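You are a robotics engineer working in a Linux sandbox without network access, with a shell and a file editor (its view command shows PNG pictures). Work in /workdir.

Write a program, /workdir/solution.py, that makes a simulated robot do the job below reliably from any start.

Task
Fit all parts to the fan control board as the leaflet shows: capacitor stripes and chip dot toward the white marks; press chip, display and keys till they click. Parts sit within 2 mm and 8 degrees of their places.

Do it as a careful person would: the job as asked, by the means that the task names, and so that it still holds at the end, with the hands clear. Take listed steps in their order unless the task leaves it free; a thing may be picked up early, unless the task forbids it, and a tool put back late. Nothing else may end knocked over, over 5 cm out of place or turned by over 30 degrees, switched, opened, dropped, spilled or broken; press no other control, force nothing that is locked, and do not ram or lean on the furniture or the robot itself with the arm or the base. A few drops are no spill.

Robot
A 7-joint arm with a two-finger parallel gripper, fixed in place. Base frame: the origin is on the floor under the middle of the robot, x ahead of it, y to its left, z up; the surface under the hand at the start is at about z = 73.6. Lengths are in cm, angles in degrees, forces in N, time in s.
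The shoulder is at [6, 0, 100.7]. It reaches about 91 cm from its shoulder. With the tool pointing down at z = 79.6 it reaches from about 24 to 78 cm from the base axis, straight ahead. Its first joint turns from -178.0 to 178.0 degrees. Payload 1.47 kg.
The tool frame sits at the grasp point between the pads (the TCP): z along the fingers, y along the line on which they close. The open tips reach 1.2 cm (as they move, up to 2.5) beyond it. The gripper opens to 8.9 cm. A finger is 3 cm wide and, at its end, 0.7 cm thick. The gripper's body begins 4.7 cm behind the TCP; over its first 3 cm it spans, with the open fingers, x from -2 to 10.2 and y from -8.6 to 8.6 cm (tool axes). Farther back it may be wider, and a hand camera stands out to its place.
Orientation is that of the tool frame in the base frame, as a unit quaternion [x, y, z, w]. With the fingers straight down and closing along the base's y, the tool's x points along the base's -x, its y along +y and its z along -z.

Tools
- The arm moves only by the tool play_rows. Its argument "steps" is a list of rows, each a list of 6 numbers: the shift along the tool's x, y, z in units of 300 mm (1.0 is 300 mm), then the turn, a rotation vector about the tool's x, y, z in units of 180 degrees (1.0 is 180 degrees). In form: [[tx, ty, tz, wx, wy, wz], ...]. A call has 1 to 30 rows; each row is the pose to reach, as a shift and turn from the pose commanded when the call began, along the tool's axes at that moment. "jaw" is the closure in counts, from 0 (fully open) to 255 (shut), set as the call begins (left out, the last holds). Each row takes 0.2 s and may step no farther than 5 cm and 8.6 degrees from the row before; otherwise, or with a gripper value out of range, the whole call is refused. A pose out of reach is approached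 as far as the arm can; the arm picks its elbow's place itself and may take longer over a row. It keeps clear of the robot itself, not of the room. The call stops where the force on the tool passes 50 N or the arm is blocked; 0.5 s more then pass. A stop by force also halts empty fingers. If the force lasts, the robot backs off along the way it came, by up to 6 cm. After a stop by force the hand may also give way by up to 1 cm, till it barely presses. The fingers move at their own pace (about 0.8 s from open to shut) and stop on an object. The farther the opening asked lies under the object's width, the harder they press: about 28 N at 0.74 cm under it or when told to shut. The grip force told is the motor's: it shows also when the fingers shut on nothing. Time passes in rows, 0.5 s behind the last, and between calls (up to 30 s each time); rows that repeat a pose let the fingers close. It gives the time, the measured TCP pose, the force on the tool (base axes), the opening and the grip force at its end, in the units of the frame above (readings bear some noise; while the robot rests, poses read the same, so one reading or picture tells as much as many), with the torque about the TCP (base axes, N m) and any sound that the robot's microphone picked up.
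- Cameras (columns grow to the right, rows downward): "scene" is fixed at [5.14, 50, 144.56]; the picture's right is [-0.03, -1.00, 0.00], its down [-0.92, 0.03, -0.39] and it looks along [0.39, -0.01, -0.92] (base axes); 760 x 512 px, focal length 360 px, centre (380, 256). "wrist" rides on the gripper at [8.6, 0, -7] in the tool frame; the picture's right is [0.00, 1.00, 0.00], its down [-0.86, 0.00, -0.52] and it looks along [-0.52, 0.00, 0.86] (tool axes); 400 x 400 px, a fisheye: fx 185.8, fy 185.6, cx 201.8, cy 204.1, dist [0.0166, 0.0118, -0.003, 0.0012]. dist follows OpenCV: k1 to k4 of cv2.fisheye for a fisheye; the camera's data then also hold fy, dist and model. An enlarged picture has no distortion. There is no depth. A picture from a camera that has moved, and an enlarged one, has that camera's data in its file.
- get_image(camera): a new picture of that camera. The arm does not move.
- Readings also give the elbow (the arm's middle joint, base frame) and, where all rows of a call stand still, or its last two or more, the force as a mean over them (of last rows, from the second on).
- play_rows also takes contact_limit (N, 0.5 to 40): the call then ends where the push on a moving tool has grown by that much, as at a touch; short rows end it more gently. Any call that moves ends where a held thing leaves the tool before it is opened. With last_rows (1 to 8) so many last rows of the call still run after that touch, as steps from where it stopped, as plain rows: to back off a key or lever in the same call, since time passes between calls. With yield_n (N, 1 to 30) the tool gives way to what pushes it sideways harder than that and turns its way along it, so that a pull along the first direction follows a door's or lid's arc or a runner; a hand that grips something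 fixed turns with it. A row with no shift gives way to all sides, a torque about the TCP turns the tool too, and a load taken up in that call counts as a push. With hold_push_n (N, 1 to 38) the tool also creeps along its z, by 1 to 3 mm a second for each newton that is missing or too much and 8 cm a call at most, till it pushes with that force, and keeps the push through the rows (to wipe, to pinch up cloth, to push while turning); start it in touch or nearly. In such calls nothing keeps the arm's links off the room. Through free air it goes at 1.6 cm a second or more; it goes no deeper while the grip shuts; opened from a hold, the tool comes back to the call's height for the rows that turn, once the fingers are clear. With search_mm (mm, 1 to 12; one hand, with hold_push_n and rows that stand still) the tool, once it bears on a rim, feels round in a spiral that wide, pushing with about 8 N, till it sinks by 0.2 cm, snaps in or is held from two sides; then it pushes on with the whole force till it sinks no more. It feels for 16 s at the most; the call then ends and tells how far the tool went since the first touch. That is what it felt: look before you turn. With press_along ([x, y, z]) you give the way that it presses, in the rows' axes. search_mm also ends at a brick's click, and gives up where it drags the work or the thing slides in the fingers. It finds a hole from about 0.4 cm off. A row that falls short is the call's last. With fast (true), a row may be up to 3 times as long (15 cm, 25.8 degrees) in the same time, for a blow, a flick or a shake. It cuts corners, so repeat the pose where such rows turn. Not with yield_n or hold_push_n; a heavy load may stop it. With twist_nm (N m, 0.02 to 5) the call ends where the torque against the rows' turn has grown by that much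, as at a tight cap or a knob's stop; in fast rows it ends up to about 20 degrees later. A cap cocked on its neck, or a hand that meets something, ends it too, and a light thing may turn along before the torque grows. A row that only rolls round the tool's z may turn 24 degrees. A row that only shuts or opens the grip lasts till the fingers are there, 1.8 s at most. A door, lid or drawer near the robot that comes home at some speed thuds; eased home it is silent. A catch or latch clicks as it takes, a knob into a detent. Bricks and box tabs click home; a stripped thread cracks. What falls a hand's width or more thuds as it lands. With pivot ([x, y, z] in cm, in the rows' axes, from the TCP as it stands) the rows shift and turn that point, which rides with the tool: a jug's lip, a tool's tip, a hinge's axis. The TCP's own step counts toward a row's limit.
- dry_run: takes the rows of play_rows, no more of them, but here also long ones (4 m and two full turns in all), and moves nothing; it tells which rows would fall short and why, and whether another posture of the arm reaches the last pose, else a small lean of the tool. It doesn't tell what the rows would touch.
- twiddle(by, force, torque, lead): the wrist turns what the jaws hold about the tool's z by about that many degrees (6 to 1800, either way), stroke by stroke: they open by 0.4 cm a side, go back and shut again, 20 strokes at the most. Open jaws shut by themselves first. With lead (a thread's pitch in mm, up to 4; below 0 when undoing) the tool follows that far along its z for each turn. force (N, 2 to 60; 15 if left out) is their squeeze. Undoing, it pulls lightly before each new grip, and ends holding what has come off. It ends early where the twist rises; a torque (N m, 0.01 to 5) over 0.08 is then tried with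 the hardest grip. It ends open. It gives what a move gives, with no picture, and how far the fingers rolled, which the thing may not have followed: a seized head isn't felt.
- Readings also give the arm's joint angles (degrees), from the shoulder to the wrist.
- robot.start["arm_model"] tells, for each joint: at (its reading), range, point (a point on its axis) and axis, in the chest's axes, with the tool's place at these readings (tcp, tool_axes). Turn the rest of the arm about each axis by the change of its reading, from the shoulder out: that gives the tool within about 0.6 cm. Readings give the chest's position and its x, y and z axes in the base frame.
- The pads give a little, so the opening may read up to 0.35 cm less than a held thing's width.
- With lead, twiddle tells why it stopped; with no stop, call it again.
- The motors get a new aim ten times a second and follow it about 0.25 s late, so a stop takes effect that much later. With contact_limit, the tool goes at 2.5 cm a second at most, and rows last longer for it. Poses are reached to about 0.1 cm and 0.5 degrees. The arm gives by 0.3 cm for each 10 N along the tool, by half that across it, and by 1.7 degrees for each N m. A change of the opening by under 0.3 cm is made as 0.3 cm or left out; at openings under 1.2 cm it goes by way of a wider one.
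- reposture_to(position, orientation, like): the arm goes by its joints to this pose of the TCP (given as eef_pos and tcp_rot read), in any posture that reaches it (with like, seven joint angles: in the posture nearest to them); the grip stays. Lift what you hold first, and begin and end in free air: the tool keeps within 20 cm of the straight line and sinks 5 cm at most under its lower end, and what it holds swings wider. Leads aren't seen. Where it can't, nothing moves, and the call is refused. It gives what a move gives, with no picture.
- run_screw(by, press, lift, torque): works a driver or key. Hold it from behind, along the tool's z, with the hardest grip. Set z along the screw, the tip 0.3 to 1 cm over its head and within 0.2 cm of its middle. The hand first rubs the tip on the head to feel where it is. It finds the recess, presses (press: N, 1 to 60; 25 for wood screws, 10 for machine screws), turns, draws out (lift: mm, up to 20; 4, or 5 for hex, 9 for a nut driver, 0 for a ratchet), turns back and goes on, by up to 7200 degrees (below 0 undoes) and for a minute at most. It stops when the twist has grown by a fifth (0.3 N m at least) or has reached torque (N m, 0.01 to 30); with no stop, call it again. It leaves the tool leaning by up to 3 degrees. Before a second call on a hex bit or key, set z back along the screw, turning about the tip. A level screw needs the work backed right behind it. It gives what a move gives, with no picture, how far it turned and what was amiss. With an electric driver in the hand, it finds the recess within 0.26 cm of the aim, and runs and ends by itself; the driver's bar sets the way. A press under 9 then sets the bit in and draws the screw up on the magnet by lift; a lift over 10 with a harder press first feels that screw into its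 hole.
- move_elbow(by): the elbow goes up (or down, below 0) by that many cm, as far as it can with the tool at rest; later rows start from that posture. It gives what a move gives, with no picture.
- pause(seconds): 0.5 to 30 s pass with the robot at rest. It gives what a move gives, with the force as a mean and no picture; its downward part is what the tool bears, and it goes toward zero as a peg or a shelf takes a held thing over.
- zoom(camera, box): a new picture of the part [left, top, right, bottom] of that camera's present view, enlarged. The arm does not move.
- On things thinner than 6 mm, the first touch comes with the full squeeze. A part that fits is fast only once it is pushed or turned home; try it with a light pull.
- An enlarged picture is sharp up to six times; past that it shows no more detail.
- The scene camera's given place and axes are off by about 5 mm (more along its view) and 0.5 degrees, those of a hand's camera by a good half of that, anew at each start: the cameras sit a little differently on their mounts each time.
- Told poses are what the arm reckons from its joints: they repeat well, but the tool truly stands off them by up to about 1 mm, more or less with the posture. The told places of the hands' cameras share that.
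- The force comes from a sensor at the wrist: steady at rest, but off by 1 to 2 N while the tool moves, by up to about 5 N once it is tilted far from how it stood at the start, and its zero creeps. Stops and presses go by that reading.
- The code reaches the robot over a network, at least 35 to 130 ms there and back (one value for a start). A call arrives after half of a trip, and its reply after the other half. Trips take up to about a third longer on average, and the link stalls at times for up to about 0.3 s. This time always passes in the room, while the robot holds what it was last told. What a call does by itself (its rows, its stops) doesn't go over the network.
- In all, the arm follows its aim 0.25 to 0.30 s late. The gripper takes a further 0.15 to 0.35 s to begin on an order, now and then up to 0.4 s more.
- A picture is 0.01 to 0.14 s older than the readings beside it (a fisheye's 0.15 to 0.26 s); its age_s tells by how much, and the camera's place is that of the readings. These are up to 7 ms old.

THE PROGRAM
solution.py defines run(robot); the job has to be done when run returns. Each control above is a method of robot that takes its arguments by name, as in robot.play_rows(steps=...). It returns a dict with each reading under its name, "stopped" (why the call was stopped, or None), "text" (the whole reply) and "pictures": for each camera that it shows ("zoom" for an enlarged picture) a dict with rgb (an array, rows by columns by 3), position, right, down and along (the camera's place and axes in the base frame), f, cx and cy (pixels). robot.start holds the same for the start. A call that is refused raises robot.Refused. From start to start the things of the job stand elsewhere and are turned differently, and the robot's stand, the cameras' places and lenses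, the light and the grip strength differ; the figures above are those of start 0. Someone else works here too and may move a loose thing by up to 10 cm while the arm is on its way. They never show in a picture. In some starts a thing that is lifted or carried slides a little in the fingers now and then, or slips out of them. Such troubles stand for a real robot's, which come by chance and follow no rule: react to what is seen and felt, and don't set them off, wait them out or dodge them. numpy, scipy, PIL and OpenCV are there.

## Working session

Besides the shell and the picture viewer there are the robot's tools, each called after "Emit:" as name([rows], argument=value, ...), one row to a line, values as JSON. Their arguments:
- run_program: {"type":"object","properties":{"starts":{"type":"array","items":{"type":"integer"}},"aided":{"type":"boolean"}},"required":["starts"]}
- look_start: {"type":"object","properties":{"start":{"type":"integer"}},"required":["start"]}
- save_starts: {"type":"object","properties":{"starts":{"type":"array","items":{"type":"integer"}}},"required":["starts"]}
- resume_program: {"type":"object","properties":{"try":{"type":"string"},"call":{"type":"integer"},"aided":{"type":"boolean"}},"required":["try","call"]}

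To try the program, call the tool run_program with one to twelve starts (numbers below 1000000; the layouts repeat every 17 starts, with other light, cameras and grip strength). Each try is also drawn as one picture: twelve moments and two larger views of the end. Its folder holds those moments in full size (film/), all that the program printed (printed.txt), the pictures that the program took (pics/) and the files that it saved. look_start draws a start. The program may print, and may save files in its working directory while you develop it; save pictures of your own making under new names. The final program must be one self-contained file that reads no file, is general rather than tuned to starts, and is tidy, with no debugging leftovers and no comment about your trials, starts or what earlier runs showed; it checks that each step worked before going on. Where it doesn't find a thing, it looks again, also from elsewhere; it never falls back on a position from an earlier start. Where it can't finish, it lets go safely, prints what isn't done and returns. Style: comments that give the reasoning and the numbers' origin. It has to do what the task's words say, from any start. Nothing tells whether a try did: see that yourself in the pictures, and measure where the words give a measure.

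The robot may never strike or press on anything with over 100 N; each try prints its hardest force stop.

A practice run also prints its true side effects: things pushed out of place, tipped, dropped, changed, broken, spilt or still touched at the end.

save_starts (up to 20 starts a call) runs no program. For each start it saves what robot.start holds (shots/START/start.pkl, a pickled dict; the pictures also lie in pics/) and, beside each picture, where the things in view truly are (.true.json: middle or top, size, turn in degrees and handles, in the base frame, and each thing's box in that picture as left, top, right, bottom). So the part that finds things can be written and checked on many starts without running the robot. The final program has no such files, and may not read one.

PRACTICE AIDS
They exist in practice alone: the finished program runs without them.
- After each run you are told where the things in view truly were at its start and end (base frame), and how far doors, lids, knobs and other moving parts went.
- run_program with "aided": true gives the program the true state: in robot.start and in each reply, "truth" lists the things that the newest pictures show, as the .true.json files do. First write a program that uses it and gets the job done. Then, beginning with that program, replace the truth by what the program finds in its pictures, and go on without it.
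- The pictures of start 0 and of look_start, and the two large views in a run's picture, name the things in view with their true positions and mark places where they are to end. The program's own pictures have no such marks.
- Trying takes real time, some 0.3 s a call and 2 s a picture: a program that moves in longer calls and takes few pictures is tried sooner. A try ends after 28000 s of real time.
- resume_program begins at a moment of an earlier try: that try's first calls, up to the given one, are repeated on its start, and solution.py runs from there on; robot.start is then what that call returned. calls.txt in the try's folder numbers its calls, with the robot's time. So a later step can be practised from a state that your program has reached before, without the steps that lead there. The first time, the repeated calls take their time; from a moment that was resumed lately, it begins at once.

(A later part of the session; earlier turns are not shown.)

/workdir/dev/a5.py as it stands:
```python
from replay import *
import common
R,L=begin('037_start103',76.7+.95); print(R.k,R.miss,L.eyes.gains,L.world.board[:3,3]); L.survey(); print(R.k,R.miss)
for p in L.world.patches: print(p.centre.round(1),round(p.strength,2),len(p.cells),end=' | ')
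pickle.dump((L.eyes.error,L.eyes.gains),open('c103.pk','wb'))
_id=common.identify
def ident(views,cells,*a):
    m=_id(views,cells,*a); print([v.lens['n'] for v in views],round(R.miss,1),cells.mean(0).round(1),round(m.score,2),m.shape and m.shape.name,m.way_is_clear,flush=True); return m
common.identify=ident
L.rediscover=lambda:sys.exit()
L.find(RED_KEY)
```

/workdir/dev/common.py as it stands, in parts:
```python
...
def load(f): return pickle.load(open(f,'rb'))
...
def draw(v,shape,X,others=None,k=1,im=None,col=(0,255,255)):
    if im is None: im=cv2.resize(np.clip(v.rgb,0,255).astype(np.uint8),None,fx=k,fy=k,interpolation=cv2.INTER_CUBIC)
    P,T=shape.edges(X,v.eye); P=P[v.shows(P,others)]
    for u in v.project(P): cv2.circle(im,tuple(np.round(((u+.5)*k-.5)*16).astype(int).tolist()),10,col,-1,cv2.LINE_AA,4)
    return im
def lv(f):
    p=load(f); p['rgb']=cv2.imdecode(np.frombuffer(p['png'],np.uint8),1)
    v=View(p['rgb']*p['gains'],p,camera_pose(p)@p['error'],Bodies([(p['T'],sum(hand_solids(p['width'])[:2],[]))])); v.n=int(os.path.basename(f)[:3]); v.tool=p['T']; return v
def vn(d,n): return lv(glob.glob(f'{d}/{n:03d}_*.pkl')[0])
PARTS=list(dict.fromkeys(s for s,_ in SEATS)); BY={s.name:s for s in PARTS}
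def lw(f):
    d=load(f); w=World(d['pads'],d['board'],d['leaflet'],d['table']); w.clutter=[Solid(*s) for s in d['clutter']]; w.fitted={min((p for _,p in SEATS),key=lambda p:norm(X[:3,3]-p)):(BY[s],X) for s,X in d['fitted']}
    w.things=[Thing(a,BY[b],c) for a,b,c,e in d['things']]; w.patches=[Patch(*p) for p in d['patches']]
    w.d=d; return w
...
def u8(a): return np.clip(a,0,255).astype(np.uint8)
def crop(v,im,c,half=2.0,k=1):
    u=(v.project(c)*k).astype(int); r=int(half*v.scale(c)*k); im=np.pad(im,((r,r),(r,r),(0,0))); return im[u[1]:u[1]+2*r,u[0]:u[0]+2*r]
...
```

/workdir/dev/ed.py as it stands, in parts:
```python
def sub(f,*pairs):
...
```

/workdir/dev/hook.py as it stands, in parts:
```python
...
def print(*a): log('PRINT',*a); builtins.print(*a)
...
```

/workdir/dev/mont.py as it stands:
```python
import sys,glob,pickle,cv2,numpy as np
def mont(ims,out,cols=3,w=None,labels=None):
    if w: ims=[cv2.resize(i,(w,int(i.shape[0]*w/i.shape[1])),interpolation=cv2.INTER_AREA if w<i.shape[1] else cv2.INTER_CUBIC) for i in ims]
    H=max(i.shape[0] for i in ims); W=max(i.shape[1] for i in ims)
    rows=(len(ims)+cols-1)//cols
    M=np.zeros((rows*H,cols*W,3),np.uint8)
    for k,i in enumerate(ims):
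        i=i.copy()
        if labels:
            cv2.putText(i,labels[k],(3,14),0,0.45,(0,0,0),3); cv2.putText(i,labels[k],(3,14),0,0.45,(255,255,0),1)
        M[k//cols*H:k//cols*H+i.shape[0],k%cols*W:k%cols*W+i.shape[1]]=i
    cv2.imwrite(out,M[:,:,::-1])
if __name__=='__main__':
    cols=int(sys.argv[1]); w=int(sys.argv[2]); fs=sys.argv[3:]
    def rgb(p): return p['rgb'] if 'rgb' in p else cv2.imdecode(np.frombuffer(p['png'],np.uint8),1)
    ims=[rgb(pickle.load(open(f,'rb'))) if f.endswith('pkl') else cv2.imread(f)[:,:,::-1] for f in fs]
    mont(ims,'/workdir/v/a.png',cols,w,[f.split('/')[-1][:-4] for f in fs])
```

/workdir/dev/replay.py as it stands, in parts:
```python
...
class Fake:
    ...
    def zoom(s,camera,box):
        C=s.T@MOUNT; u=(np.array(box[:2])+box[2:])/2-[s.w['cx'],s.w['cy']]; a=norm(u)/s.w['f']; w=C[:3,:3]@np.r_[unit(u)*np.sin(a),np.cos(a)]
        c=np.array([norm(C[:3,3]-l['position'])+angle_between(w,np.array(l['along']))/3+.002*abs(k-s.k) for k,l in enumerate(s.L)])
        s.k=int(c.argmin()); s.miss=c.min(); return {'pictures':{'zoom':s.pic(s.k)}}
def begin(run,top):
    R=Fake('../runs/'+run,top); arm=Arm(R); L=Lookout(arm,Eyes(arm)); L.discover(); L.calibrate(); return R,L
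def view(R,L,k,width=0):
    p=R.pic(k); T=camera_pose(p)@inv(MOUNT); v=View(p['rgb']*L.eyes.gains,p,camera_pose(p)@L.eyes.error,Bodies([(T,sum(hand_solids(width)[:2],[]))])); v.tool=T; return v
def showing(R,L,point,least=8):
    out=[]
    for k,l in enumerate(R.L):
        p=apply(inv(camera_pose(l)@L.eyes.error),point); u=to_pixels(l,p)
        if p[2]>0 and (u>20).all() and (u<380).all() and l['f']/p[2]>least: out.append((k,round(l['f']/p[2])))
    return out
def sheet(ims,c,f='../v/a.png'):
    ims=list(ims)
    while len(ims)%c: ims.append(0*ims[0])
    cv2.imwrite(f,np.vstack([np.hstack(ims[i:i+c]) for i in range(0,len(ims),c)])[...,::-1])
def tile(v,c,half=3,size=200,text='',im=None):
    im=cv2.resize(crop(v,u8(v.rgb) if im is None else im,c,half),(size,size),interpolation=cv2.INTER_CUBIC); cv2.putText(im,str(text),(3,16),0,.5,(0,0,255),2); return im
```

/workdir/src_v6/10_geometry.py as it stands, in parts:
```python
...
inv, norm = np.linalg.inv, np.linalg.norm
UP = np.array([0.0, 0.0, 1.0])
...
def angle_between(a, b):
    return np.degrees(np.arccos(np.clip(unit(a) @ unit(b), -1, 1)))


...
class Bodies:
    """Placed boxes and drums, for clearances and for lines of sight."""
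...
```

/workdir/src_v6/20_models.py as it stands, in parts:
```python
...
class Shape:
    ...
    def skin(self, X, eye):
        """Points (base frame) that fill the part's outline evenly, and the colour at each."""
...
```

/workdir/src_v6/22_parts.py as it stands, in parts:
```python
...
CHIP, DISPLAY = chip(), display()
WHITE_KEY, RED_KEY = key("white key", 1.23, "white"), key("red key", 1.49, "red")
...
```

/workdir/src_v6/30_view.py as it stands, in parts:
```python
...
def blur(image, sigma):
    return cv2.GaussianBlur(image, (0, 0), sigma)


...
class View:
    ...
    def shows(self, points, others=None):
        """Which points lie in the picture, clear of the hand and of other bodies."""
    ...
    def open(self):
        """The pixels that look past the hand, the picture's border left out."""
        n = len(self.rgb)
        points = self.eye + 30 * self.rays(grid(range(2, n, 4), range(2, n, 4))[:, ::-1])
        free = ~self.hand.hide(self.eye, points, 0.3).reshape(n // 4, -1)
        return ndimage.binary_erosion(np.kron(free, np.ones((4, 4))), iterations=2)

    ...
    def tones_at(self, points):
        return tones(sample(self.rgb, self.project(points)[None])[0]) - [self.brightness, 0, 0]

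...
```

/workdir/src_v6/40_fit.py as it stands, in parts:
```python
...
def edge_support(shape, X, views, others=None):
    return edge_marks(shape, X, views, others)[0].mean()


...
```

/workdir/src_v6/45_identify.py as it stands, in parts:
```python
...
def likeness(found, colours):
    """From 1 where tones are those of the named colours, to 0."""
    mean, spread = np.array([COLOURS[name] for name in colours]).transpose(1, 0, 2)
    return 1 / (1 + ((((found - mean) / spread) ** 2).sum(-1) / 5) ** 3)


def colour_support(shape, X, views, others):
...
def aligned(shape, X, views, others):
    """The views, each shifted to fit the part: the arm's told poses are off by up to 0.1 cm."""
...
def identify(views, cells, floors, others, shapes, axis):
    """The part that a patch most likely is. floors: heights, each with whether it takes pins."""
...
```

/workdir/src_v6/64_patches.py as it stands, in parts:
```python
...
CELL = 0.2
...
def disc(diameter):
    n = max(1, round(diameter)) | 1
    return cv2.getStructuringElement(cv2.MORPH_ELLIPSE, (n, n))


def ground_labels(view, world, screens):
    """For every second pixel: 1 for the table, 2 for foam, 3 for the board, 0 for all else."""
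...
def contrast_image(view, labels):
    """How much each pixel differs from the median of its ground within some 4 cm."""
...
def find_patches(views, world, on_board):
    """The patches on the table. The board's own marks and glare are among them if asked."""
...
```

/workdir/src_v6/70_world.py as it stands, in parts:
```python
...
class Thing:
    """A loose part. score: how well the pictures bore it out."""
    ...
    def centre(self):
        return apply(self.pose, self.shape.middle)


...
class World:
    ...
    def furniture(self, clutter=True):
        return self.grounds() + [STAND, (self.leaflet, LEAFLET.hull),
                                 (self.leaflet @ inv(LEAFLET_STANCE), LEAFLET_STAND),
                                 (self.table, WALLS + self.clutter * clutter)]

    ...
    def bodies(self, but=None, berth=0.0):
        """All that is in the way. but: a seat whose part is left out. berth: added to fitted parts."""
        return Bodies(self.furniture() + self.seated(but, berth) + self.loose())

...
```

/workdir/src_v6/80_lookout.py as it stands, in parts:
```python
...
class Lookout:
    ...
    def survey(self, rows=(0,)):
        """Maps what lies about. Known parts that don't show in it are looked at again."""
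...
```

```bash
cd /workdir/dev && python3 - <<'E'
s=open('replay.py').read()
s=s.replace("angle_between(w,np.array(l['along']))/3","angle_between(w,np.array(l['along'])+np.array(l['right'])*(200-l['cx'])/l['f']+np.array(l['down'])*(200-l['cy'])/l['f'])/3")
open('replay.py','w').write(s)
E
time timeout 560 python3 a5.py
```

```text
15 2.19792375137101 [0.971 0.942 1.1  ] [35.906 45.805 77.65 ]
48 1.3710321619009889
[63.8 38.6 75.2] 8.62 44 | [22.2 62.7 76.7] 5.66 97 | [18.4 66.3 76.7] 5.61 92 | [14.5 69.9 76.7] 5.37 92 | [32.3 65.6 75.2] 4.37 82 | [10.7 65.9 76.7] 4.91 94 | [18.5 58.7 76.7] 2.72 151 | [50.7 30.8 76.6] 2.71 43 | [53.6 28.  76.6] 2.68 42 | [-1.9 62.  75.3] 3.53 157 | [14.5 62.4 76.7] 2.55 141 | [56.3 23.9 76.6] 2.62 45 | [53.3 34.  76.7] 2.37 84 | [25.9 76.7 75.2] 2.6 79 | [57.  30.5 76.6] 2.35 48 | [50.  48.2 75.3] 2.06 234 | [60.9 26.9 76.6] 2.32 46 | [ 8.  56.5 76.4] 2.13 343 | [27.4 25.4 75.3] 1.91 145 | [ 4.6 70.7 75.3] 2.44 210 | [33.8 31.1 75.2] 1.6 116 | [62.8 47.5 75.2] 1.2 57 | [26.1 70.3 75.3] 0.91 165 | [19.  76.8 75.2] 0.92 57 | [49.8 38.6 75.2] 0.69 66 | [43.1 32.2 75.2] 0.66 47 | [15.3 89.  75.2] 0.94 75 | [11.7 93.7 75.2] 1.0 70 | [29.6 83.8 75.2] 0.41 31 | [34.7 85.4 75.2] 0.4 85 | [13.6 90.6 75.3] 0.34 16 | [49, 52, 55] 1.0 [56.3 23.9 75.8] 0.65 white key True
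[50, 53, 56] 1.0 [53.6 28.  75.8] 0.71 white key True
[57, 59, 61] 1.0 [50.7 30.8 75.8] 0.63 white key True
[62, 63, 64] 0.7 [27.4 25.4 74.5] 0.65 cooler True
[65, 67, 68] 0.9 [53.3 34.  75.9] 0.6 brown capacitor True
[70, 72, 73] 0.9 [57.  30.5 75.8] 0.66 purple capacitor True
[75, 76, 77] 1.0 [60.9 26.9 75.8] 0.52 purple capacitor True
[78, 79, 80] 1.0 [63.8 38.6 74.4] 0.36 red key True
[78, 79, 80, 78, 82, 83] 0.8 [63.8 38.6 74.4] 0.34 red key True
[84, 85, 86] 0.9 [50.  48.2 74.5] 0.67 grey capacitor True
[87, 88, 89] 1.1 [33.8 31.1 74.4] 0.57 brown capacitor True
[93, 96, 98] 1.0 [18.5 58.7 75.9] 0.61 chip True
[99, 100, 101] 6.4 [ 8.  56.5 75.6] 0.18 white key False
[102, 105, 107] 1.0 [14.5 62.4 75.9] 0.72 display True
[108, 110, 112] 1.1 [22.2 62.7 75.9] 0.77 relay True
[113, 115, 117] 1.2 [18.4 66.3 75.9] 0.69 relay True
[121, 119, 120] 1.0 [32.3 65.6 74.4] 0.66 choke False
[121, 119, 120, 121, 122, 123] 0.8 [32.3 65.6 74.4] 0.66 choke True
[124, 125, 126] 1.0 [25.9 76.7 74.4] 0.57 buzzer True
[127, 129, 130] 1.1 [14.5 69.9 75.9] 0.73 relay True
[132, 133, 134] 1.0 [10.7 65.9 75.9] 0.61 terminal strip True
[135, 136, 137] 1.1 [ 4.6 70.7 74.5] 0.61 transformer True
[138, 139, 140] 1.0 [-1.9 62.  74.5] 0.75 yellow capacitor True
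[141, 333, 334] 1.0 [62.8 47.5 74.4] 0.04 display True
[147, 125, 149] 8.5 [26.1 70.3 74.5] 0.39 display False
[147, 125, 149, 147, 125, 126] 7.4 [26.1 70.3 74.5] 0.41 display False
[147, 125, 149, 147, 125, 126] 7.4 [26.8 69.6 74.5] 0.19 chip False
[150, 151, 152] 1.0 [19.  76.8 74.4] 0.37 chip True
[150, 151, 152, 150, 151, 155] 0.6 [19.  76.8 74.4] 0.4 chip True
[144, 145, 146] 1.1 [49.8 38.6 74.4] 0.19 display False
[156, 157, 158] 1.0 [43.1 32.2 74.4] 0.26 display False
[159, 481, 482] 0.8 [15.3 89.  74.4] 0.23 relay False
[341, 481, 342] 1.4 [11.7 93.7 74.4] 0.25 relay False
[124, 148, 126] 11.4 [29.6 83.8 74.4] 0.0 None False
[165, 567, 224] 13.8 [34.7 85.4 74.4] 0.22 display False
[159, 481, 482] 2.7 [13.6 90.6 74.5] 0.1 display False
real	1m26.628s
user	1m24.958s
sys	0m1.284s
```

```bash
cd /workdir/dev && cat > a6.py <<'E'
from replay import *
import common
R,L=begin('037_start103',76.7+.95); L.survey()
w=L.world
ims=[]
for P,ks,sh in ((w.patches[0],[78,79,80,81,82,83],RED_KEY),(min(w.patches,key=lambda p:norm(p.centre[:2]-[19,76.8])),[150,151,152,153,154,155],CHIP)):
    vs=[view(R,L,k,8.87) for k in ks]
    floors=[(h,h>w.table[2,3]+1) for h in np.unique(P.cells[:,2].round(3))]
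    m=identify(vs,P.cells,floors,w.bodies(),[sh],UP); X=m.pose
    av=aligned(sh,X,vs,w.bodies())
    print(m.score,X,edge_support(sh,X,av,w.bodies()),colour_support(sh,X,av,w.bodies()))
    for v in av:
        p,c=sh.skin(X,v.eye); t=v.tones_at(p); print(np.median(t,0),t.std(0),edge_support(sh,X,[v],w.bodies()),v.grain)
    ims+=[tile(v,P.centre,2.2,220) for v in av]+[cv2.resize(crop(v,draw(v,sh,X,k=2),P.centre,2.2,2),(220,220)) for v in av]
sheet(ims,6)
E
python3 a6.py; cat ../src/30_view.py ../src/40_fit.py
```

```text
0.33839510205000617 [[ 1.     0.     0.    63.728]
 [ 0.    -1.     0.    38.65 ]
 [ 0.    -0.    -1.    75.552]
 [ 0.     0.     0.     1.   ]] 0.7524139307892186 0.24971777822072108
[-0.884  1.091 -0.472] [0.272 0.095 0.086] 0.5238870156233364 0.94960845
[-0.986  1.041 -0.63 ] [0.248 0.186 0.164] 0.7915382571976476 0.9597454
[-1.066  0.868 -0.294] [0.459 0.208 0.213] 0.7426869805884428 0.9425436
[-0.883  1.093 -0.465] [0.28  0.095 0.09 ] 0.5207429216401246 0.9588073
[-0.922  1.015 -0.614] [0.263 0.153 0.175] 0.8037813663386979 0.9218684
[-1.123  1.006 -0.446] [0.376 0.219 0.166] 0.7692929797718645 0.94062024
0.33888299606489386 [[ 0.735 -0.     0.678 19.217]
 [-0.678 -0.     0.735 76.618]
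 [ 0.    -1.    -0.    75.233]
 [ 0.     0.     0.     1.   ]] 0.530257220617444 0.4084382190953706
[-1.084 -0.038  0.099] [0.141 0.033 0.034] 0.8302509846397363 0.9424132
[-0.955 -0.021  0.105] [0.375 0.121 0.085] 0.6092952048001721 0.9543927
[-0.067  0.255  0.149] [0.207 0.101 0.157] 0.29615313613138056 0.95760375
[-1.061 -0.04   0.107] [0.172 0.041 0.04 ] 0.7491261976131993 0.95818704
[-1.017  0.088  0.122] [0.375 0.19  0.062] 0.3309802805938664 0.9529379
[-0.072  0.162  0.116] [0.305 0.118 0.159] 0.3158370009191864 0.9736564


# ---------------------------------------------------------------------------
# Pictures
# ---------------------------------------------------------------------------

def camera_pose(picture):
    u, _, v = np.linalg.svd(np.array([picture[k] for k in ("right", "down", "along")]).T)
    return pose(picture["position"], u @ v)


def to_pixels(lens, p):
    """Camera-frame points to array indices (the told centres count from the corner)."""
    if lens.get("model") == "fisheye":
        radius = np.hypot(p[..., 0], p[..., 1]) + 1e-9
        angle = np.arctan2(radius, p[..., 2])
        gain = angle * np.polyval([*lens["dist"][::-1], 1], angle ** 2) / radius
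    else:
        gain = 1 / np.maximum(p[..., 2], 1e-3)
    return (p[..., :2] * gain[..., None] * [lens["f"], lens.get("fy", lens["f"])]
            + [lens["cx"] - 0.5, lens["cy"] - 0.5])


def sample(image, pixels):
    """Bilinear samples at a two-dimensional array of pixel places."""
    return cv2.remap(image, pixels.astype(np.float32), None, cv2.INTER_LINEAR,
                     borderMode=cv2.BORDER_REPLICATE)


def blur(image, sigma):
    return cv2.GaussianBlur(image, (0, 0), sigma)


def tones(rgb):
    """Log brightness, log red/green and log blue/green: shade changes only the first."""
    r, g, b = np.moveaxis(np.log(np.asarray(rgb, np.float32) + 12), -1, 0)
    return np.stack([(r + g + b) / 3, r - g, b - g], -1)


class View:
    """A white-balanced picture, its camera, and the hand that blocks part of it."""

    # Brightness and two colour differences; the latter weigh more, as shadows lack them.
    OPPONENT = np.array([[0.33, 0.34, 0.33], [1.0, -1.0, 0.0], [-0.4, -0.4, 0.8]], np.float32)

    def __init__(self, rgb, lens, camera, hand, valid=None):
        self.rgb, self.lens, self.hand = rgb, lens, hand
        self.valid = np.ones(rgb.shape[:2], bool) if valid is None else valid
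        self.set_camera(camera)

    def set_camera(self, camera):
        self.camera, self.eye, self.inverse = camera, camera[:3, 3], inv(camera)

    def project(self, points):
        return to_pixels(self.lens, apply(self.inverse, points))

    def rays(self, pixels):
        flat = (np.asarray(pixels) + 0.5 - [self.lens["cx"], self.lens["cy"]]) / self.lens["f"]
        return flat @ self.camera[:3, :2].T + self.camera[:3, 2]

    def on_plane(self, pixels, height):
        rays = self.rays(pixels)
        return self.eye + rays * (height - self.eye[2]) / rays[..., 2:]

    def scale(self, point):
        """Pixels per cm at a point."""
        return self.lens["f"] / max(apply(self.inverse, point)[2], 1.0)

    def shows(self, points, others=None):
        """Which points lie in the picture, clear of the hand and of other bodies."""
        rows, columns = self.valid.shape
        u, v = np.round(np.clip(self.project(points), -1, 9999)).astype(int).T
        seen = (u > 1) & (v > 1) & (u < columns - 2) & (v < rows - 2)
        seen[seen] = self.valid[v[seen], u[seen]]
        for bodies, grow in ((self.hand, 0.0), (others, -0.04)):
            if bodies is not None and bodies.count and seen.any():
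                seen[seen] = ~bodies.hide(self.eye, points[seen], grow)
        return seen

    @cached_property
    def open(self):
        """The pixels that look past the hand, the picture's border left out."""
        n = len(self.rgb)
        points = self.eye + 30 * self.rays(grid(range(2, n, 4), range(2, n, 4))[:, ::-1])
        free = ~self.hand.hide(self.eye, points, 0.3).reshape(n // 4, -1)
        return ndimage.binary_erosion(np.kron(free, np.ones((4, 4))), iterations=2)

    def from_above(self, centre, half, scale):
        """The same picture as if the camera had looked straight down.

        A square of the level plane through the centre fills it at the given pixels
        per cm, so a thing that slides on that plane only shifts in the picture.
        """
        n = 2 * round(half * scale) + 1
        offset = (self.eye - centre) * scale
        lens = {"f": offset[2], "cx": n / 2 + offset[0], "cy": n / 2 - offset[1]}
        flat = View(np.zeros((n, n, 3)), lens, pose(self.eye, rot([180, 0, 0])), None)
        points = flat.on_plane(grid(range(n), range(n))[:, ::-1], centre[2])
        shrink = self.lens["f"] / norm(self.eye - centre) / scale
        source = blur(self.rgb, 0.4 * shrink) if shrink > 1.3 else self.rgb
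        flat.rgb = sample(source, self.project(points).reshape(n, n, 2))
        coarse = points.reshape(n, n, 3)[1::3, 1::3]
        seen = self.shows(coarse.reshape(-1, 3)).reshape(coarse.shape[:2]).astype(np.uint8)
        flat.valid = cv2.erode(cv2.resize(seen, (n, n)), np.ones((5, 5))) > 0
        return flat

    @cached_property
    def brightness(self):
        return np.median(tones(self.rgb[self.open][::7])[:, 0]) if self.open.any() else 5.0

    def tones_at(self, points):
        return tones(sample(self.rgb, self.project(points)[None])[0]) - [self.brightness, 0, 0]

    @cached_property
    def slopes(self):
        """Entries xx, xy and yy of the colour gradient's outer product."""
        image = blur(self.rgb @ self.OPPONENT.T, 0.8)
        dx, dy = (cv2.Scharr(image, cv2.CV_32F, *way, scale=1 / 32) for way in ((1, 0), (0, 1)))
        return np.stack([(dx * dx).sum(2), (dx * dy).sum(2), (dy * dy).sum(2)], -1)

    @cached_property
    def grain(self):
        """The gradient that noise and plain texture give."""
        strength = np.sqrt(self.slopes[..., 0] + self.slopes[..., 2])[self.valid]
        return max(np.percentile(strength, 40), 0.4) if strength.size else 1.0

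    @cached_property
    def streaks(self):
        """How much each pixel stands out from the 0.6 cm around it, as a pin does (0 to 1)."""
        image = np.clip(self.rgb, 0, 255).astype(np.uint8)
        scale = self.lens["f"] / 21  # pixels per cm in a close view
        detail = blur(np.float32(image) - cv2.medianBlur(image, int(0.6 * scale) | 1), 0.8)
        strength = ((detail @ self.OPPONENT.T) ** 2).sum(2)
        return blur(strength / (strength + 30 * np.median(strength) + 30), 0.035 * scale)

    def slope_across(self, pixels, normals):
        """Gradient along each row's normal, less what belongs to edges that run otherwise."""
        xx, xy, yy = np.moveaxis(sample(self.slopes, pixels), -1, 0)
        nx, ny = normals.T[:, :, None]
        across = np.maximum(xx * nx * nx + 2 * xy * nx * ny + yy * ny * ny, 0)
        return np.sqrt(across) * (across / (xx + yy + 1e-6)) ** 2


# ---------------------------------------------------------------------------
# Fitting shapes to pictures
# ---------------------------------------------------------------------------

def trace_edges(view, points, tangents, reach):
    """Look across each expected edge for a real one, mostly within reach (cm).

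    Gives the normals in the picture, the offsets along them in pixels, and how
    clear each edge is (0 to 1).
    """
    pixels = view.project(points)
    normals = unit(view.project(points + 0.01 * tangents) - pixels) @ [[0, 1], [-1, 0]]
    sigma = max(reach * view.scale(points[0]), 1.0)
    steps = np.arange(-np.ceil(2.5 * sigma), np.ceil(2.5 * sigma) + 1)
    slope = view.slope_across(pixels[:, None] + steps[:, None] * normals[:, None], normals)
    clear = slope ** 2 / (slope ** 2 + (2.5 * view.grain) ** 2)
    peak = (slope[:, 1:-1] >= slope[:, :-2]) & (slope[:, 1:-1] > slope[:, 2:])
    best = (peak * (clear * np.exp(-0.5 * (steps / sigma) ** 2))[:, 1:-1]).argmax(1)
    rows = np.arange(len(points))
    a, b, c = (slope[rows, best + k] for k in range(3))
    offsets = steps[best + 1] + np.clip((c - a) / (2 * (2 * b - a - c) + 1e-6), -0.5, 0.5)
    return normals, offsets, clear[rows, best + 1] * peak[rows, best], sigma


def seen_edges(shape, X, views, others):
    for view in views:
        points, tangents = shape.edges(X, view.eye)
        seen = view.shows(points, others)
        if seen.sum() > 2:
            yield view, points[seen], tangents[seen]


def edge_marks(shape, X, views, others=None):
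    """For each edge point that should be visible: how well the pictures bear it out (0 to 1),
    and how much of its length shows. Five blanks go first, so that a few points prove little."""
    found = [np.zeros((2, 5))]
    for view, points, tangents in seen_edges(shape, X, views, others):
        _, offsets, clear, sigma = trace_edges(view, points, tangents, 0.27 * shape.pitch)
        found.append([clear * np.exp(-0.5 * (offsets / sigma) ** 2),
                      norm(np.cross(tangents, unit(points - view.eye)), axis=1)])
    return np.hstack(found)


def edge_support(shape, X, views, others=None):
    return edge_marks(shape, X, views, others)[0].mean()


def refine(shape, X, views, slack, axes=np.eye(3), others=None, reach=0.1):
    """Pull a pose onto the edges in the pictures.

    slack: how far the pose may plausibly be off, as three shifts and three turns
    about the given axes.
    """
    slack, total = np.r_[slack[:3], np.radians(slack[3:])], np.zeros(6)
    for reach in np.geomspace(reach, 0.2 * shape.pitch, 7):
        middle = apply(X, shape.middle)
        rows = []
        for view, points, tangents in seen_edges(shape, X, views, others):
            normals, offsets, clear, sigma = trace_edges(view, points, tangents, reach)
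            moved = view.project(points + 0.01 * np.eye(3)[:, None]) - view.project(points)
            push = (moved * normals).sum(2).T / 0.01
            lever = np.cross(points - middle, push)
            if shape.round:
                lever -= np.outer(lever @ X[:3, 2], X[:3, 2])  # edges tell little of its roll
            rows.append(np.c_[np.c_[push @ axes, lever @ axes, offsets] / sigma, clear])
        if not rows:
            break
        rows = np.vstack(rows)
        slopes, offsets, clear = rows[:, :6], rows[:, 6], rows[:, 7]
        step = np.zeros(6)
        for _ in range(4):
            weighted = slopes.T * clear / (1 + 2 * (offsets - slopes @ step) ** 2)
            step = np.linalg.solve(weighted @ slopes + np.diag(slack ** -2.0),
                                   weighted @ offsets - total / slack ** 2)
        total += step
        X = pose(middle + axes @ step[:3], rot(np.degrees(axes @ step[3:]))) @ pose(-middle) @ X
    return X
```

View /workdir/v/a.png

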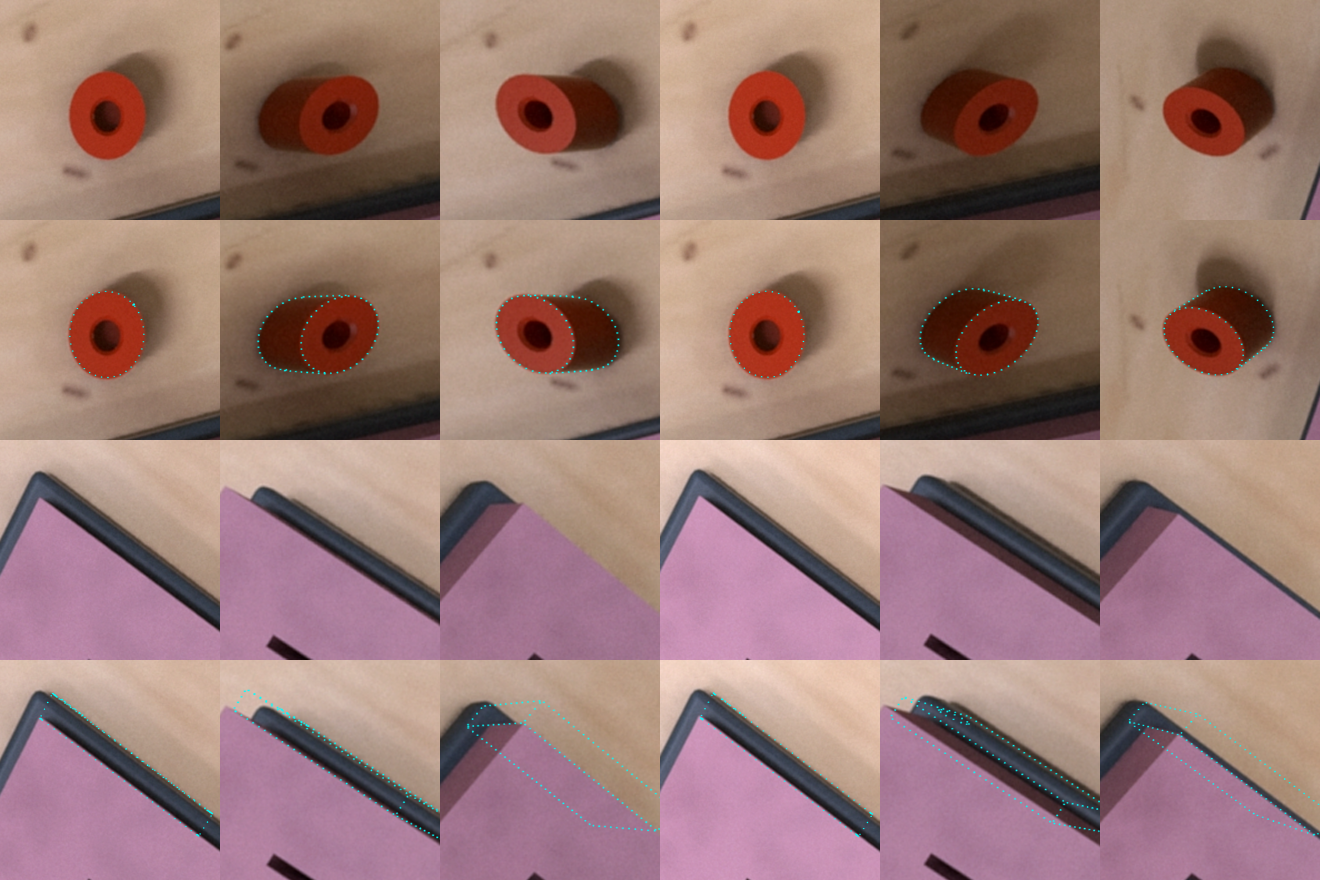

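```bash
cd /workdir/dev && cat > a7.py <<'E'
from common import *
def one(d):
    out={}
    for f in sorted(glob.glob(d+'/i*.pk'))[:40]:
        try: I=load(f)
        except Exception: continue
        if not I['m'][1] or I['m'][0]<.42 or I['m'][1] in out or I['m'][1] not in BY: continue
        sh=BY[I['m'][1]]; X=I['m'][2]
        try: vs=[vn(d,n) for n in I['views'][:3]]
        except Exception: continue
        T=[];C=[]
        for v in vs:
            p,c=sh.skin(X,v.eye); s=v.shows(p)
            if s.any(): T.append(v.tones_at(p[s])); C.append(c[s])
        out[sh.name]=(np.vstack(T),np.concatenate(C),I['m'][0],f)
    return d,out
ds={}
for d in sorted(glob.glob('../runs/*_start*')):
    if len(glob.glob(d+'/i*.pk'))>12: ds[d.split('start')[1]]=d
print(len(ds))
with Pool(2) as p: r=p.map(one,list(ds.values()))
pickle.dump(r,open('col.pk','wb'))
for sh in PARTS:
    cs=sorted((likeness(o[sh.name][0],o[sh.name][1]).mean()) for d,o in r if sh.name in o)
    print(sh.name,len(cs),np.round(cs[:5],2),np.median(cs).round(2))
    for c in set(np.concatenate([o[sh.name][1] for d,o in r if sh.name in o])):
        M=np.array([np.median(o[sh.name][0][o[sh.name][1]==c],0) for d,o in r if sh.name in o and (o[sh.name][1]==c).sum()>5])
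        S=np.array([1.48*np.median(np.abs((t:=o[sh.name][0][o[sh.name][1]==c])-np.median(t,0)),0) for d,o in r if sh.name in o and (o[sh.name][1]==c).sum()>5])
        if len(M): print('    ',c,'mean',M.mean(0).round(2),'sd',M.std(0).round(2),'min',M.min(0).round(2),'max',M.max(0).round(2),'in',S.mean(0).round(2),'corr',np.corrcoef(M[:,1],M[:,2])[0,1].round(1))
E
time python3 a7.py
```

```text
37
display 37 [0.27 0.41 0.48 0.48 0.59] 0.83
     glass mean [-0.61  0.05  0.05] sd [0.21 0.07 0.06] min [-0.87 -0.03 -0.26] max [-0.03  0.39  0.11] in [0.41 0.05 0.06] corr -0.7
     white mean [-0.31  0.08  0.02] sd [0.14 0.04 0.03] min [-0.74 -0.03 -0.08] max [-0.1   0.18  0.05] in [0.29 0.07 0.04] corr -0.4
chip 37 [0.56 0.7  0.76 0.76 0.77] 0.81
     black mean [-0.83 -0.01  0.06] sd [0.11 0.02 0.03] min [-1.16 -0.05 -0.05] max [-0.65  0.06  0.12] in [0.15 0.02 0.03] corr -0.6
white key 37 [0.74 0.76 0.78 0.8  0.8 ] 0.86
     white mean [ 0.24  0.03 -0.06] sd [0.08 0.02 0.02] min [ 0.11 -0.02 -0.11] max [ 0.39  0.08 -0.01] in [0.14 0.02 0.02] corr -0.0
red key 35 [0.37 0.39 0.58 0.59 0.61] 0.89
     red mean [-0.7   1.02 -0.04] sd [0.12 0.11 0.22] min [-0.9   0.82 -0.46] max [-0.4   1.28  0.33] in [0.21 0.14 0.08] corr 0.2
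terminal strip 37 [0.64 0.65 0.66 0.69 0.71] 0.83
     green mean [-0.74 -0.56 -0.39] sd [0.08 0.07 0.07] min [-0.9  -0.76 -0.54] max [-0.55 -0.45 -0.28] in [0.38 0.15 0.11] corr 0.6
     metal mean [ 0.02 -0.02  0.02] sd [0.18 0.02 0.03] min [-0.38 -0.06 -0.11] max [0.33 0.03 0.08] in [0.3  0.03 0.04] corr 0.0
buzzer 36 [0.65 0.71 0.71 0.73 0.74] 0.81
     black mean [-1.15  0.03  0.01] sd [0.18 0.02 0.04] min [-1.44 -0.03 -0.08] max [-0.82  0.09  0.09] in [0.2  0.05 0.07] corr -0.7
relay 37 [0.56 0.57 0.75 0.76 0.82] 0.86
     blue mean [-0.36 -0.41  0.56] sd [0.09 0.1  0.06] min [-0.55 -0.7   0.46] max [-0.13 -0.26  0.69] in [0.17 0.18 0.05] corr 0.1
purple capacitor 37 [0.67 0.68 0.69 0.71 0.75] 0.85
     purple mean [-0.83  0.42  0.57] sd [0.09 0.05 0.07] min [-1.03  0.32  0.44] max [-0.59  0.52  0.75] in [0.26 0.06 0.16] corr 0.6
     silver mean [ 0.17 -0.01  0.03] sd [0.08 0.02 0.02] min [-0.02 -0.04 -0.01] max [0.35 0.04 0.08] in [0.15 0.02 0.02] corr -0.2
brown capacitor 37 [0.71 0.76 0.77 0.77 0.78] 0.85
     silver mean [ 0.01  0.01 -0.  ] sd [0.23 0.03 0.05] min [-0.43 -0.04 -0.11] max [0.36 0.1  0.06] in [0.16 0.02 0.02] corr -0.7
     brown mean [-1.1   0.32 -0.1 ] sd [0.1  0.06 0.07] min [-1.29  0.21 -0.25] max [-0.87  0.45  0.03] in [0.21 0.07 0.08] corr 0.4
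choke 36 [0.59 0.63 0.63 0.65 0.69] 0.87
     copper mean [-1.26  0.75 -0.62] sd [0.23 0.1  0.26] min [-1.67  0.5  -1.15] max [-0.83  1.02 -0.16] in [0.26 0.09 0.12] corr 0.2
     iron mean [-0.93  0.08 -0.07] sd [0.11 0.03 0.04] min [-1.13  0.03 -0.15] max [-0.7   0.16  0.  ] in [0.23 0.06 0.1 ] corr -0.3
yellow capacitor 36 [0.56 0.6  0.62 0.65 0.69] 0.92
     yellow mean [-0.21  0.14 -0.9 ] sd [0.12 0.05 0.19] min [-0.5   0.07 -1.4 ] max [ 0.08  0.27 -0.61] in [0.13 0.04 0.18] corr 0.2
grey capacitor 37 [0.66 0.72 0.77 0.8  0.8 ] 0.85
     grey mean [-0.23 -0.02  0.08] sd [0.11 0.02 0.02] min [-0.43 -0.07  0.04] max [0.08 0.03 0.15] in [0.06 0.02 0.02] corr -0.4
cooler 37 [0.68 0.83 0.84 0.84 0.85] 0.89
     metal mean [-0.47  0.01 -0.02] sd [0.13 0.02 0.03] min [-0.74 -0.03 -0.08] max [-0.09  0.07  0.05] in [0.49 0.03 0.05] corr -0.4
transformer 37 [0.5  0.53 0.57 0.58 0.59] 0.72
     yellow mean [-0.51  0.2  -1.  ] sd [0.15 0.06 0.32] min [-0.94  0.09 -2.14] max [-0.19  0.33 -0.59] in [0.33 0.06 0.38] corr 0.1
     black mean [-1.27  0.1  -0.15] sd [0.13 0.03 0.05] min [-1.54  0.05 -0.3 ] max [-1.    0.18 -0.08] in [0.47 0.06 0.14] corr -0.4
     iron mean [-0.6   0.01  0.01] sd [0.12 0.02 0.02] min [-0.87 -0.03 -0.06] max [-0.35  0.07  0.07] in [0.42 0.06 0.13] corr -0.5
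real	0m13.504s
user	0m15.368s
sys	0m1.455s
```

```bash
cd /workdir/dev && cat ../runs/037_start112/printed.txt; cat > a8.py <<'E'
from replay import *
import common
import sys
R=Fake('../runs/037_start112',0)
print(len(R.L))
# scans: runs of 6 pictures from one place
P=np.array([l['position'] for l in R.L]); k=0
while k<len(P)-5:
    if np.ptp(P[k:k+6],axis=0).max()<.05 and np.ptp([l['f'] for l in R.L[k:k+6]])>0 and P[k,2]>108: print(k,os.path.basename(R.fs[k]),P[k]); k+=6
    else: k+=1
E
python3 a8.py; ls ../runs/037_start112/film
```

```text
white key: stopped on the way (the held thing left the tool; the commanded pose is now the measured one)
white key: it is nowhere in sight
white key: it is nowhere in sight
white key: it is nowhere in sight
Not fitted: white key, red key, terminal strip, buzzer, relay, relay, relay, purple capacitor, purple capacitor, brown capacitor, brown capacitor, choke, yellow capacitor, grey capacitor, cooler, transformer
769
19 064_zoom.json [  7.73  72.78 112.  ]
25 072_zoom.json [ 21.97  58.62 111.99]
31 081_zoom.json [ 35.91  44.6  111.95]
37 089_zoom.json [ 50.02  30.46 111.93]
43 098_zoom.json [ 64.1  16.3 112. ]
168 490_zoom.json [  7.73  72.78 112.02]
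174 498_zoom.json [ 21.93  58.7  112.  ]
180 506_zoom.json [ 35.98  44.5  111.97]
186 514_zoom.json [ 50.09  30.38 111.95]
192 522_zoom.json [ 64.24  16.29 111.97]
238 691_zoom.json [  7.81  72.72 112.05]
244 699_zoom.json [ 22.01  58.58 112.  ]
250 707_zoom.json [ 36.01  44.45 111.94]
256 716_zoom.json [ 50.16  30.28 111.95]
262 724_zoom.json [ 64.16  16.27 112.01]
300 826_zoom.json [ -2.81  62.17 111.96]
306 834_zoom.json [ 11.21  48.1  111.98]
312 843_zoom.json [ 25.38  33.95 111.97]
318 851_zoom.json [ 39.47  19.8  111.98]
324 859_zoom.json [ 53.61   5.57 111.98]
330 867_zoom.json [ 64.18  16.22 112.06]
336 875_zoom.json [ 50.22  30.28 111.97]
342 883_zoom.json [ 36.12  44.47 111.95]
348 891_zoom.json [ 22.01  58.62 111.99]
354 899_zoom.json [  7.84  72.76 112.02]
360 907_zoom.json [ 20.58  85.54 111.96]
366 915_zoom.json [ 34.51  71.35 111.95]
372 923_zoom.json [ 48.63  57.23 111.93]
378 931_zoom.json [ 62.79  43.08 111.93]
384 939_zoom.json [ 76.98  29.01 112.03]
421 1045_zoom.json [  7.78  72.81 111.98]
427 1053_zoom.json [ 21.91  58.61 111.98]
433 1061_zoom.json [ 35.97  44.62 111.94]
439 1069_zoom.json [ 50.07  30.41 111.97]
445 1077_zoom.json [ 64.22  16.3  112.01]
474 1159_zoom.json [ -2.83  62.29 111.98]
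480 1167_zoom.json [ 11.29  48.06 112.  ]
486 1175_zoom.json [ 25.4   33.94 111.99]
492 1183_zoom.json [ 39.51  19.79 112.  ]
498 1191_zoom.json [ 53.67   5.61 111.99]
504 1199_zoom.json [ 64.31  16.16 112.  ]
510 1207_zoom.json [ 50.15  30.24 112.07]
516 1215_zoom.json [ 36.06  44.41 111.94]
522 1223_zoom.json [ 21.98  58.6  111.98]
528 1231_zoom.json [  7.79  72.74 111.97]
534 1239_zoom.json [ 20.56  85.42 111.98]
540 1247_zoom.json [ 34.7   71.37 111.89]
546 1255_zoom.json [ 48.7   57.28 111.94]
552 1263_zoom.json [ 62.83  43.18 112.  ]
558 1271_zoom.json [ 76.99  28.94 112.  ]
590 1356_zoom.json [  7.78  72.76 112.04]
596 1364_zoom.json [ 21.9   58.67 111.97]
602 1372_zoom.json [ 35.9   44.52 111.96]
608 1380_zoom.json [ 50.06  30.47 111.95]
614 1388_zoom.json [ 64.18  16.34 111.96]
654 1495_zoom.json [ -2.85  62.15 112.02]
660 1503_zoom.json [ 11.25  47.99 111.99]
666 1511_zoom.json [ 25.41  33.91 111.94]
672 1519_zoom.json [ 39.48  19.76 111.98]
678 1527_zoom.json [ 53.65   5.62 111.98]
684 1535_zoom.json [ 64.16  16.07 111.99]
690 1543_zoom.json [ 50.24  30.31 111.93]
696 1551_zoom.json [ 36.1   44.49 111.94]
702 1559_zoom.json [ 21.94  58.57 112.03]
708 1567_zoom.json [  7.75  72.74 111.95]
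714 1575_zoom.json [ 20.52  85.48 111.99]
720 1583_zoom.json [ 34.67  71.29 111.97]
726 1591_zoom.json [ 48.78  57.13 111.98]
732 1599_zoom.json [ 62.87  43.17 111.97]
738 1607_zoom.json [ 76.96  28.92 112.02]
00_0s.png
01_52s.png
02_105s.png
03_160s.png
04_255s.png
05_397s.png
06_605s.png
07_788s.png
08_973s.png
09_1138s.png
10_1405s.png
11_1659s.png
```

```bash
cd /workdir/dev && cat > a8.py <<'E'
from replay import *
import common
R,L=begin('037_start112',77.2); L.survey(); w=L.world
pickle.dump((L.eyes.error,L.eyes.gains,w.pads,w.board,w.leaflet,w.table,[tuple(c) for c in w.clutter]),open('c112.pk','wb'))
pt=np.array([42,29,74.6])
vs=[view(R,L,k,1.0) for k in range(238,268)]
ps=find_patches(vs,w,True)
for p in ps:
    if norm(p.centre-pt)<9: print(p.centre,p.strength,len(p.cells),p.radius)
scr=Bodies(w.furniture()); A=[];B=[]
for v in vs:
    if v.shows(pt[None])[0]:
        c=np.nan_to_num(contrast_image(v,ground_labels(v,w,scr)))
        A.append(tile(v,pt,6,260)); B.append(tile(v,pt,6,260,im=u8(np.dstack([c*100]*3))))
C=[tile(view(R,L,k),pt,6,260,k) for k,s in showing(R,L,pt,20) if k>140][:2*len(A)]
print(showing(R,L,pt,20))
sheet(A+B+C,len(A))
E
python3 a8.py
```

```text
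[39.418 26.01  74.8  ] 2.647700309753418 128 1.9546881834732348
[48.997 24.046 76.2  ] 5.464688777923584 51 1.0887437369804522
[(61, 38), (62, 36), (158, 25)]
```

View /workdir/v/a.png

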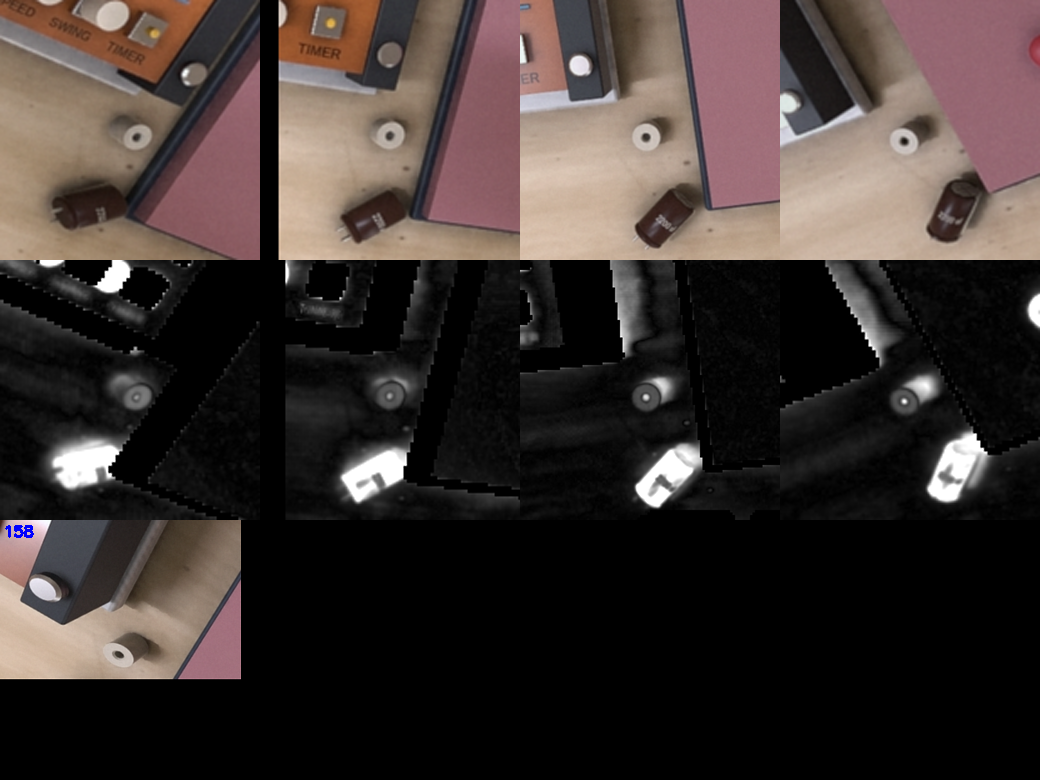

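```bash
cd /workdir/dev && cat ed.py && python3 - <<'E'
from ed import sub
sub('64','''    labels, count = ndimage.label(
        contrast > np.maximum(0.9, 0.3 * cv2.dilate(contrast, disc(1.6 / CELL))))
''','''    # A white key on pale wood reaches 0.7. Beside a bolder part, that much is shadow and blur.
    peaks = cv2.dilate(contrast, disc(1.6 / CELL))
    labels, count = ndimage.label(contrast > np.interp(peaks, [0.9, 1.8, 3, 30], [0.5, 0.9, 0.9, 9]))
''')
sub('45','''    "red": ((-0.7, 0.95, 0.02), (0.35, 0.25, 0.20)),
    "copper": ((-1.15, 0.76, -0.5), (0.40, 0.22, 0.32)),
    "brown": ((-1.05, 0.27, -0.1), (0.35, 0.11, 0.13)),
    "yellow": ((-0.35, 0.15, -0.88), (0.40, 0.09, 0.30)),
    "green": ((-0.75, -0.53, -0.36), (0.35, 0.20, 0.15)),
    "blue": ((-0.45, -0.36, 0.52), (0.40, 0.20, 0.15)),
    "purple": ((-0.75, 0.35, 0.45), (0.35, 0.15, 0.18)),
''','''    "red": ((-0.7, 1.02, -0.04), (0.38, 0.27, 0.45)),
    "copper": ((-1.25, 0.76, -0.6), (0.45, 0.22, 0.40)),
    "brown": ((-1.08, 0.30, -0.1), (0.35, 0.12, 0.14)),
    "yellow": ((-0.35, 0.16, -0.9), (0.40, 0.11, 0.30)),
    "green": ((-0.75, -0.55, -0.38), (0.40, 0.20, 0.16)),
    "blue": ((-0.42, -0.42, 0.55), (0.40, 0.26, 0.16)),
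    "purple": ((-0.8, 0.40, 0.52), (0.35, 0.16, 0.20)),
''',
'''    return 1 / (1 + ((((found - mean) / spread) ** 2).sum(-1) / 5) ** 3)
''','''    misses = (np.maximum(found, [-9, -9, -1.15]) - mean) / spread  # a deep yellow has no blue at all
    return 1 / (1 + ((misses ** 2).sum(-1) / 5) ** 3)
''')
E
cat > a9.py <<'E'
from common import *
import common
src=open('../src_v6/64_patches.py').read(); G=dict(common.__dict__); exec(src,G); old=G['find_patches']
def one(d):
    w=lw(sorted(glob.glob(d+'/s*.pk'))[0]); vs=[lv(f) for f in sorted(glob.glob(d+'/*_scan.pkl'))[:30]]
    ps=sorted(glob.glob(d+'/p0*.pk'))
    if not ps: return
    w2=lw(ps[0]); th=w2.things+[Thing(1,BY[w2.d['thing'][0]],w2.d['thing'][1])]; th=[t for t in th if t.score>.45]
    s=os.path.basename(d)
    for f in (old,find_patches):
        P=f(vs,w,False); P.sort(key=lambda p: -p.strength / (1 + (norm((p.centre - w.board[:3,3])[:2]) / 50) ** 4))
        rk=[min([k for k,p in enumerate(P) if norm((p.cells-t.centre)[:,:2],axis=1).min()<.5],default=99) for t in th]
        F=sorted([p.strength for k,p in enumerate(P) if k not in rk],reverse=True)
        s+=f' | n {len(P)} worst {sorted(rk)[-2:]} cells {sum(len(P[k].cells) for k in rk if k<99)} false>.6 {sum(x>.6 for x in F)}'
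    return s
ds=[d for d in sorted(glob.glob('../runs/03[0-6]_start*')) if glob.glob(d+'/s*.pk')]
ds=list({d.split('start')[1]:d for d in ds}.values())[-24:]
with Pool(2) as p:
    for s in p.imap(one,ds): print(s,flush=True)
E
time python3 a9.py; python3 a8.py
```

```text
def sub(f,*pairs):
    import glob
    f=glob.glob('/workdir/src/'+f+'*')[0] if f[0].isdigit() else '/workdir/'+f
    s=open(f).read()
    for a,b in zip(pairs[::2],pairs[1::2]):
        if '...>' in a:
            h,t=a.split('...>'); assert s.count(h)==1,(f,h,s.count(h)); i=s.index(h); j=s.index(t,i+len(h))+len(t) if t else len(s); s=s[:i]+b+s[j:]
        else:
            assert s.count(a)==1,(f,a,s.count(a)); s=s.replace(a,b)
    open(f,'w').write(s)
035_start0 | n 27 worst [19, 20] cells 2144 false>.6 5 | n 39 worst [19, 20] cells 2160 false>.6 8
035_start3 | n 26 worst [18, 19] cells 2174 false>.6 4 | n 29 worst [18, 19] cells 2232 false>.6 3
035_start7 | n 26 worst [21, 22] cells 2182 false>.6 5 | n 30 worst [20, 21] cells 2210 false>.6 6
035_start8 | n 28 worst [18, 19] cells 1883 false>.6 4 | n 31 worst [18, 19] cells 2005 false>.6 7
036_start52 | n 24 worst [18, 19] cells 2050 false>.6 3 | n 33 worst [18, 19] cells 2078 false>.6 4
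036_start53 | n 27 worst [18, 19] cells 2220 false>.6 3 | n 52 worst [18, 19] cells 2225 false>.6 14
036_start54 | n 26 worst [19, 21] cells 2002 false>.6 4 | n 30 worst [19, 21] cells 2210 false>.6 6
036_start56 | n 26 worst [18, 19] cells 2147 false>.6 3 | n 27 worst [18, 19] cells 2166 false>.6 3
036_start59 | n 24 worst [18, 99] cells 2009 false>.6 4 | n 27 worst [18, 99] cells 2041 false>.6 5
036_start60 | n 26 worst [20, 99] cells 1899 false>.6 4 | n 43 worst [20, 99] cells 1900 false>.6 12
036_start61 | n 27 worst [18, 20] cells 2188 false>.6 3 | n 30 worst [18, 19] cells 2215 false>.6 6
036_start63 | n 24 worst [19, 20] cells 1918 false>.6 4 | n 26 worst [19, 20] cells 2019 false>.6 5
036_start64 | n 26 worst [18, 19] cells 2046 false>.6 5 | n 36 worst [18, 19] cells 2092 false>.6 8
036_start65 | n 26 worst [18, 19] cells 2107 false>.6 5 | n 27 worst [18, 19] cells 2165 false>.6 4
036_start66 | n 27 worst [18, 19] cells 2079 false>.6 1 | n 28 worst [18, 19] cells 2088 false>.6 5
036_start67 | n 26 worst [19, 20] cells 2191 false>.6 2 | n 26 worst [18, 20] cells 2230 false>.6 3
[39.384 26.007 74.8  ] 2.6333391666412354 131 1.987322695970312
[42.054 28.859 74.8  ] 0.4882246653238933 27 0.8860155075318827
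[45.169 32.376 74.8  ] 0.4633784823947484 34 1.048365005676737
[48.997 24.046 76.2  ] 5.464688777923584 51 1.0887437369804522
[(61, 38), (62, 36), (158, 25)]
real	0m54.635s
user	1m19.208s
sys	0m25.654s
```

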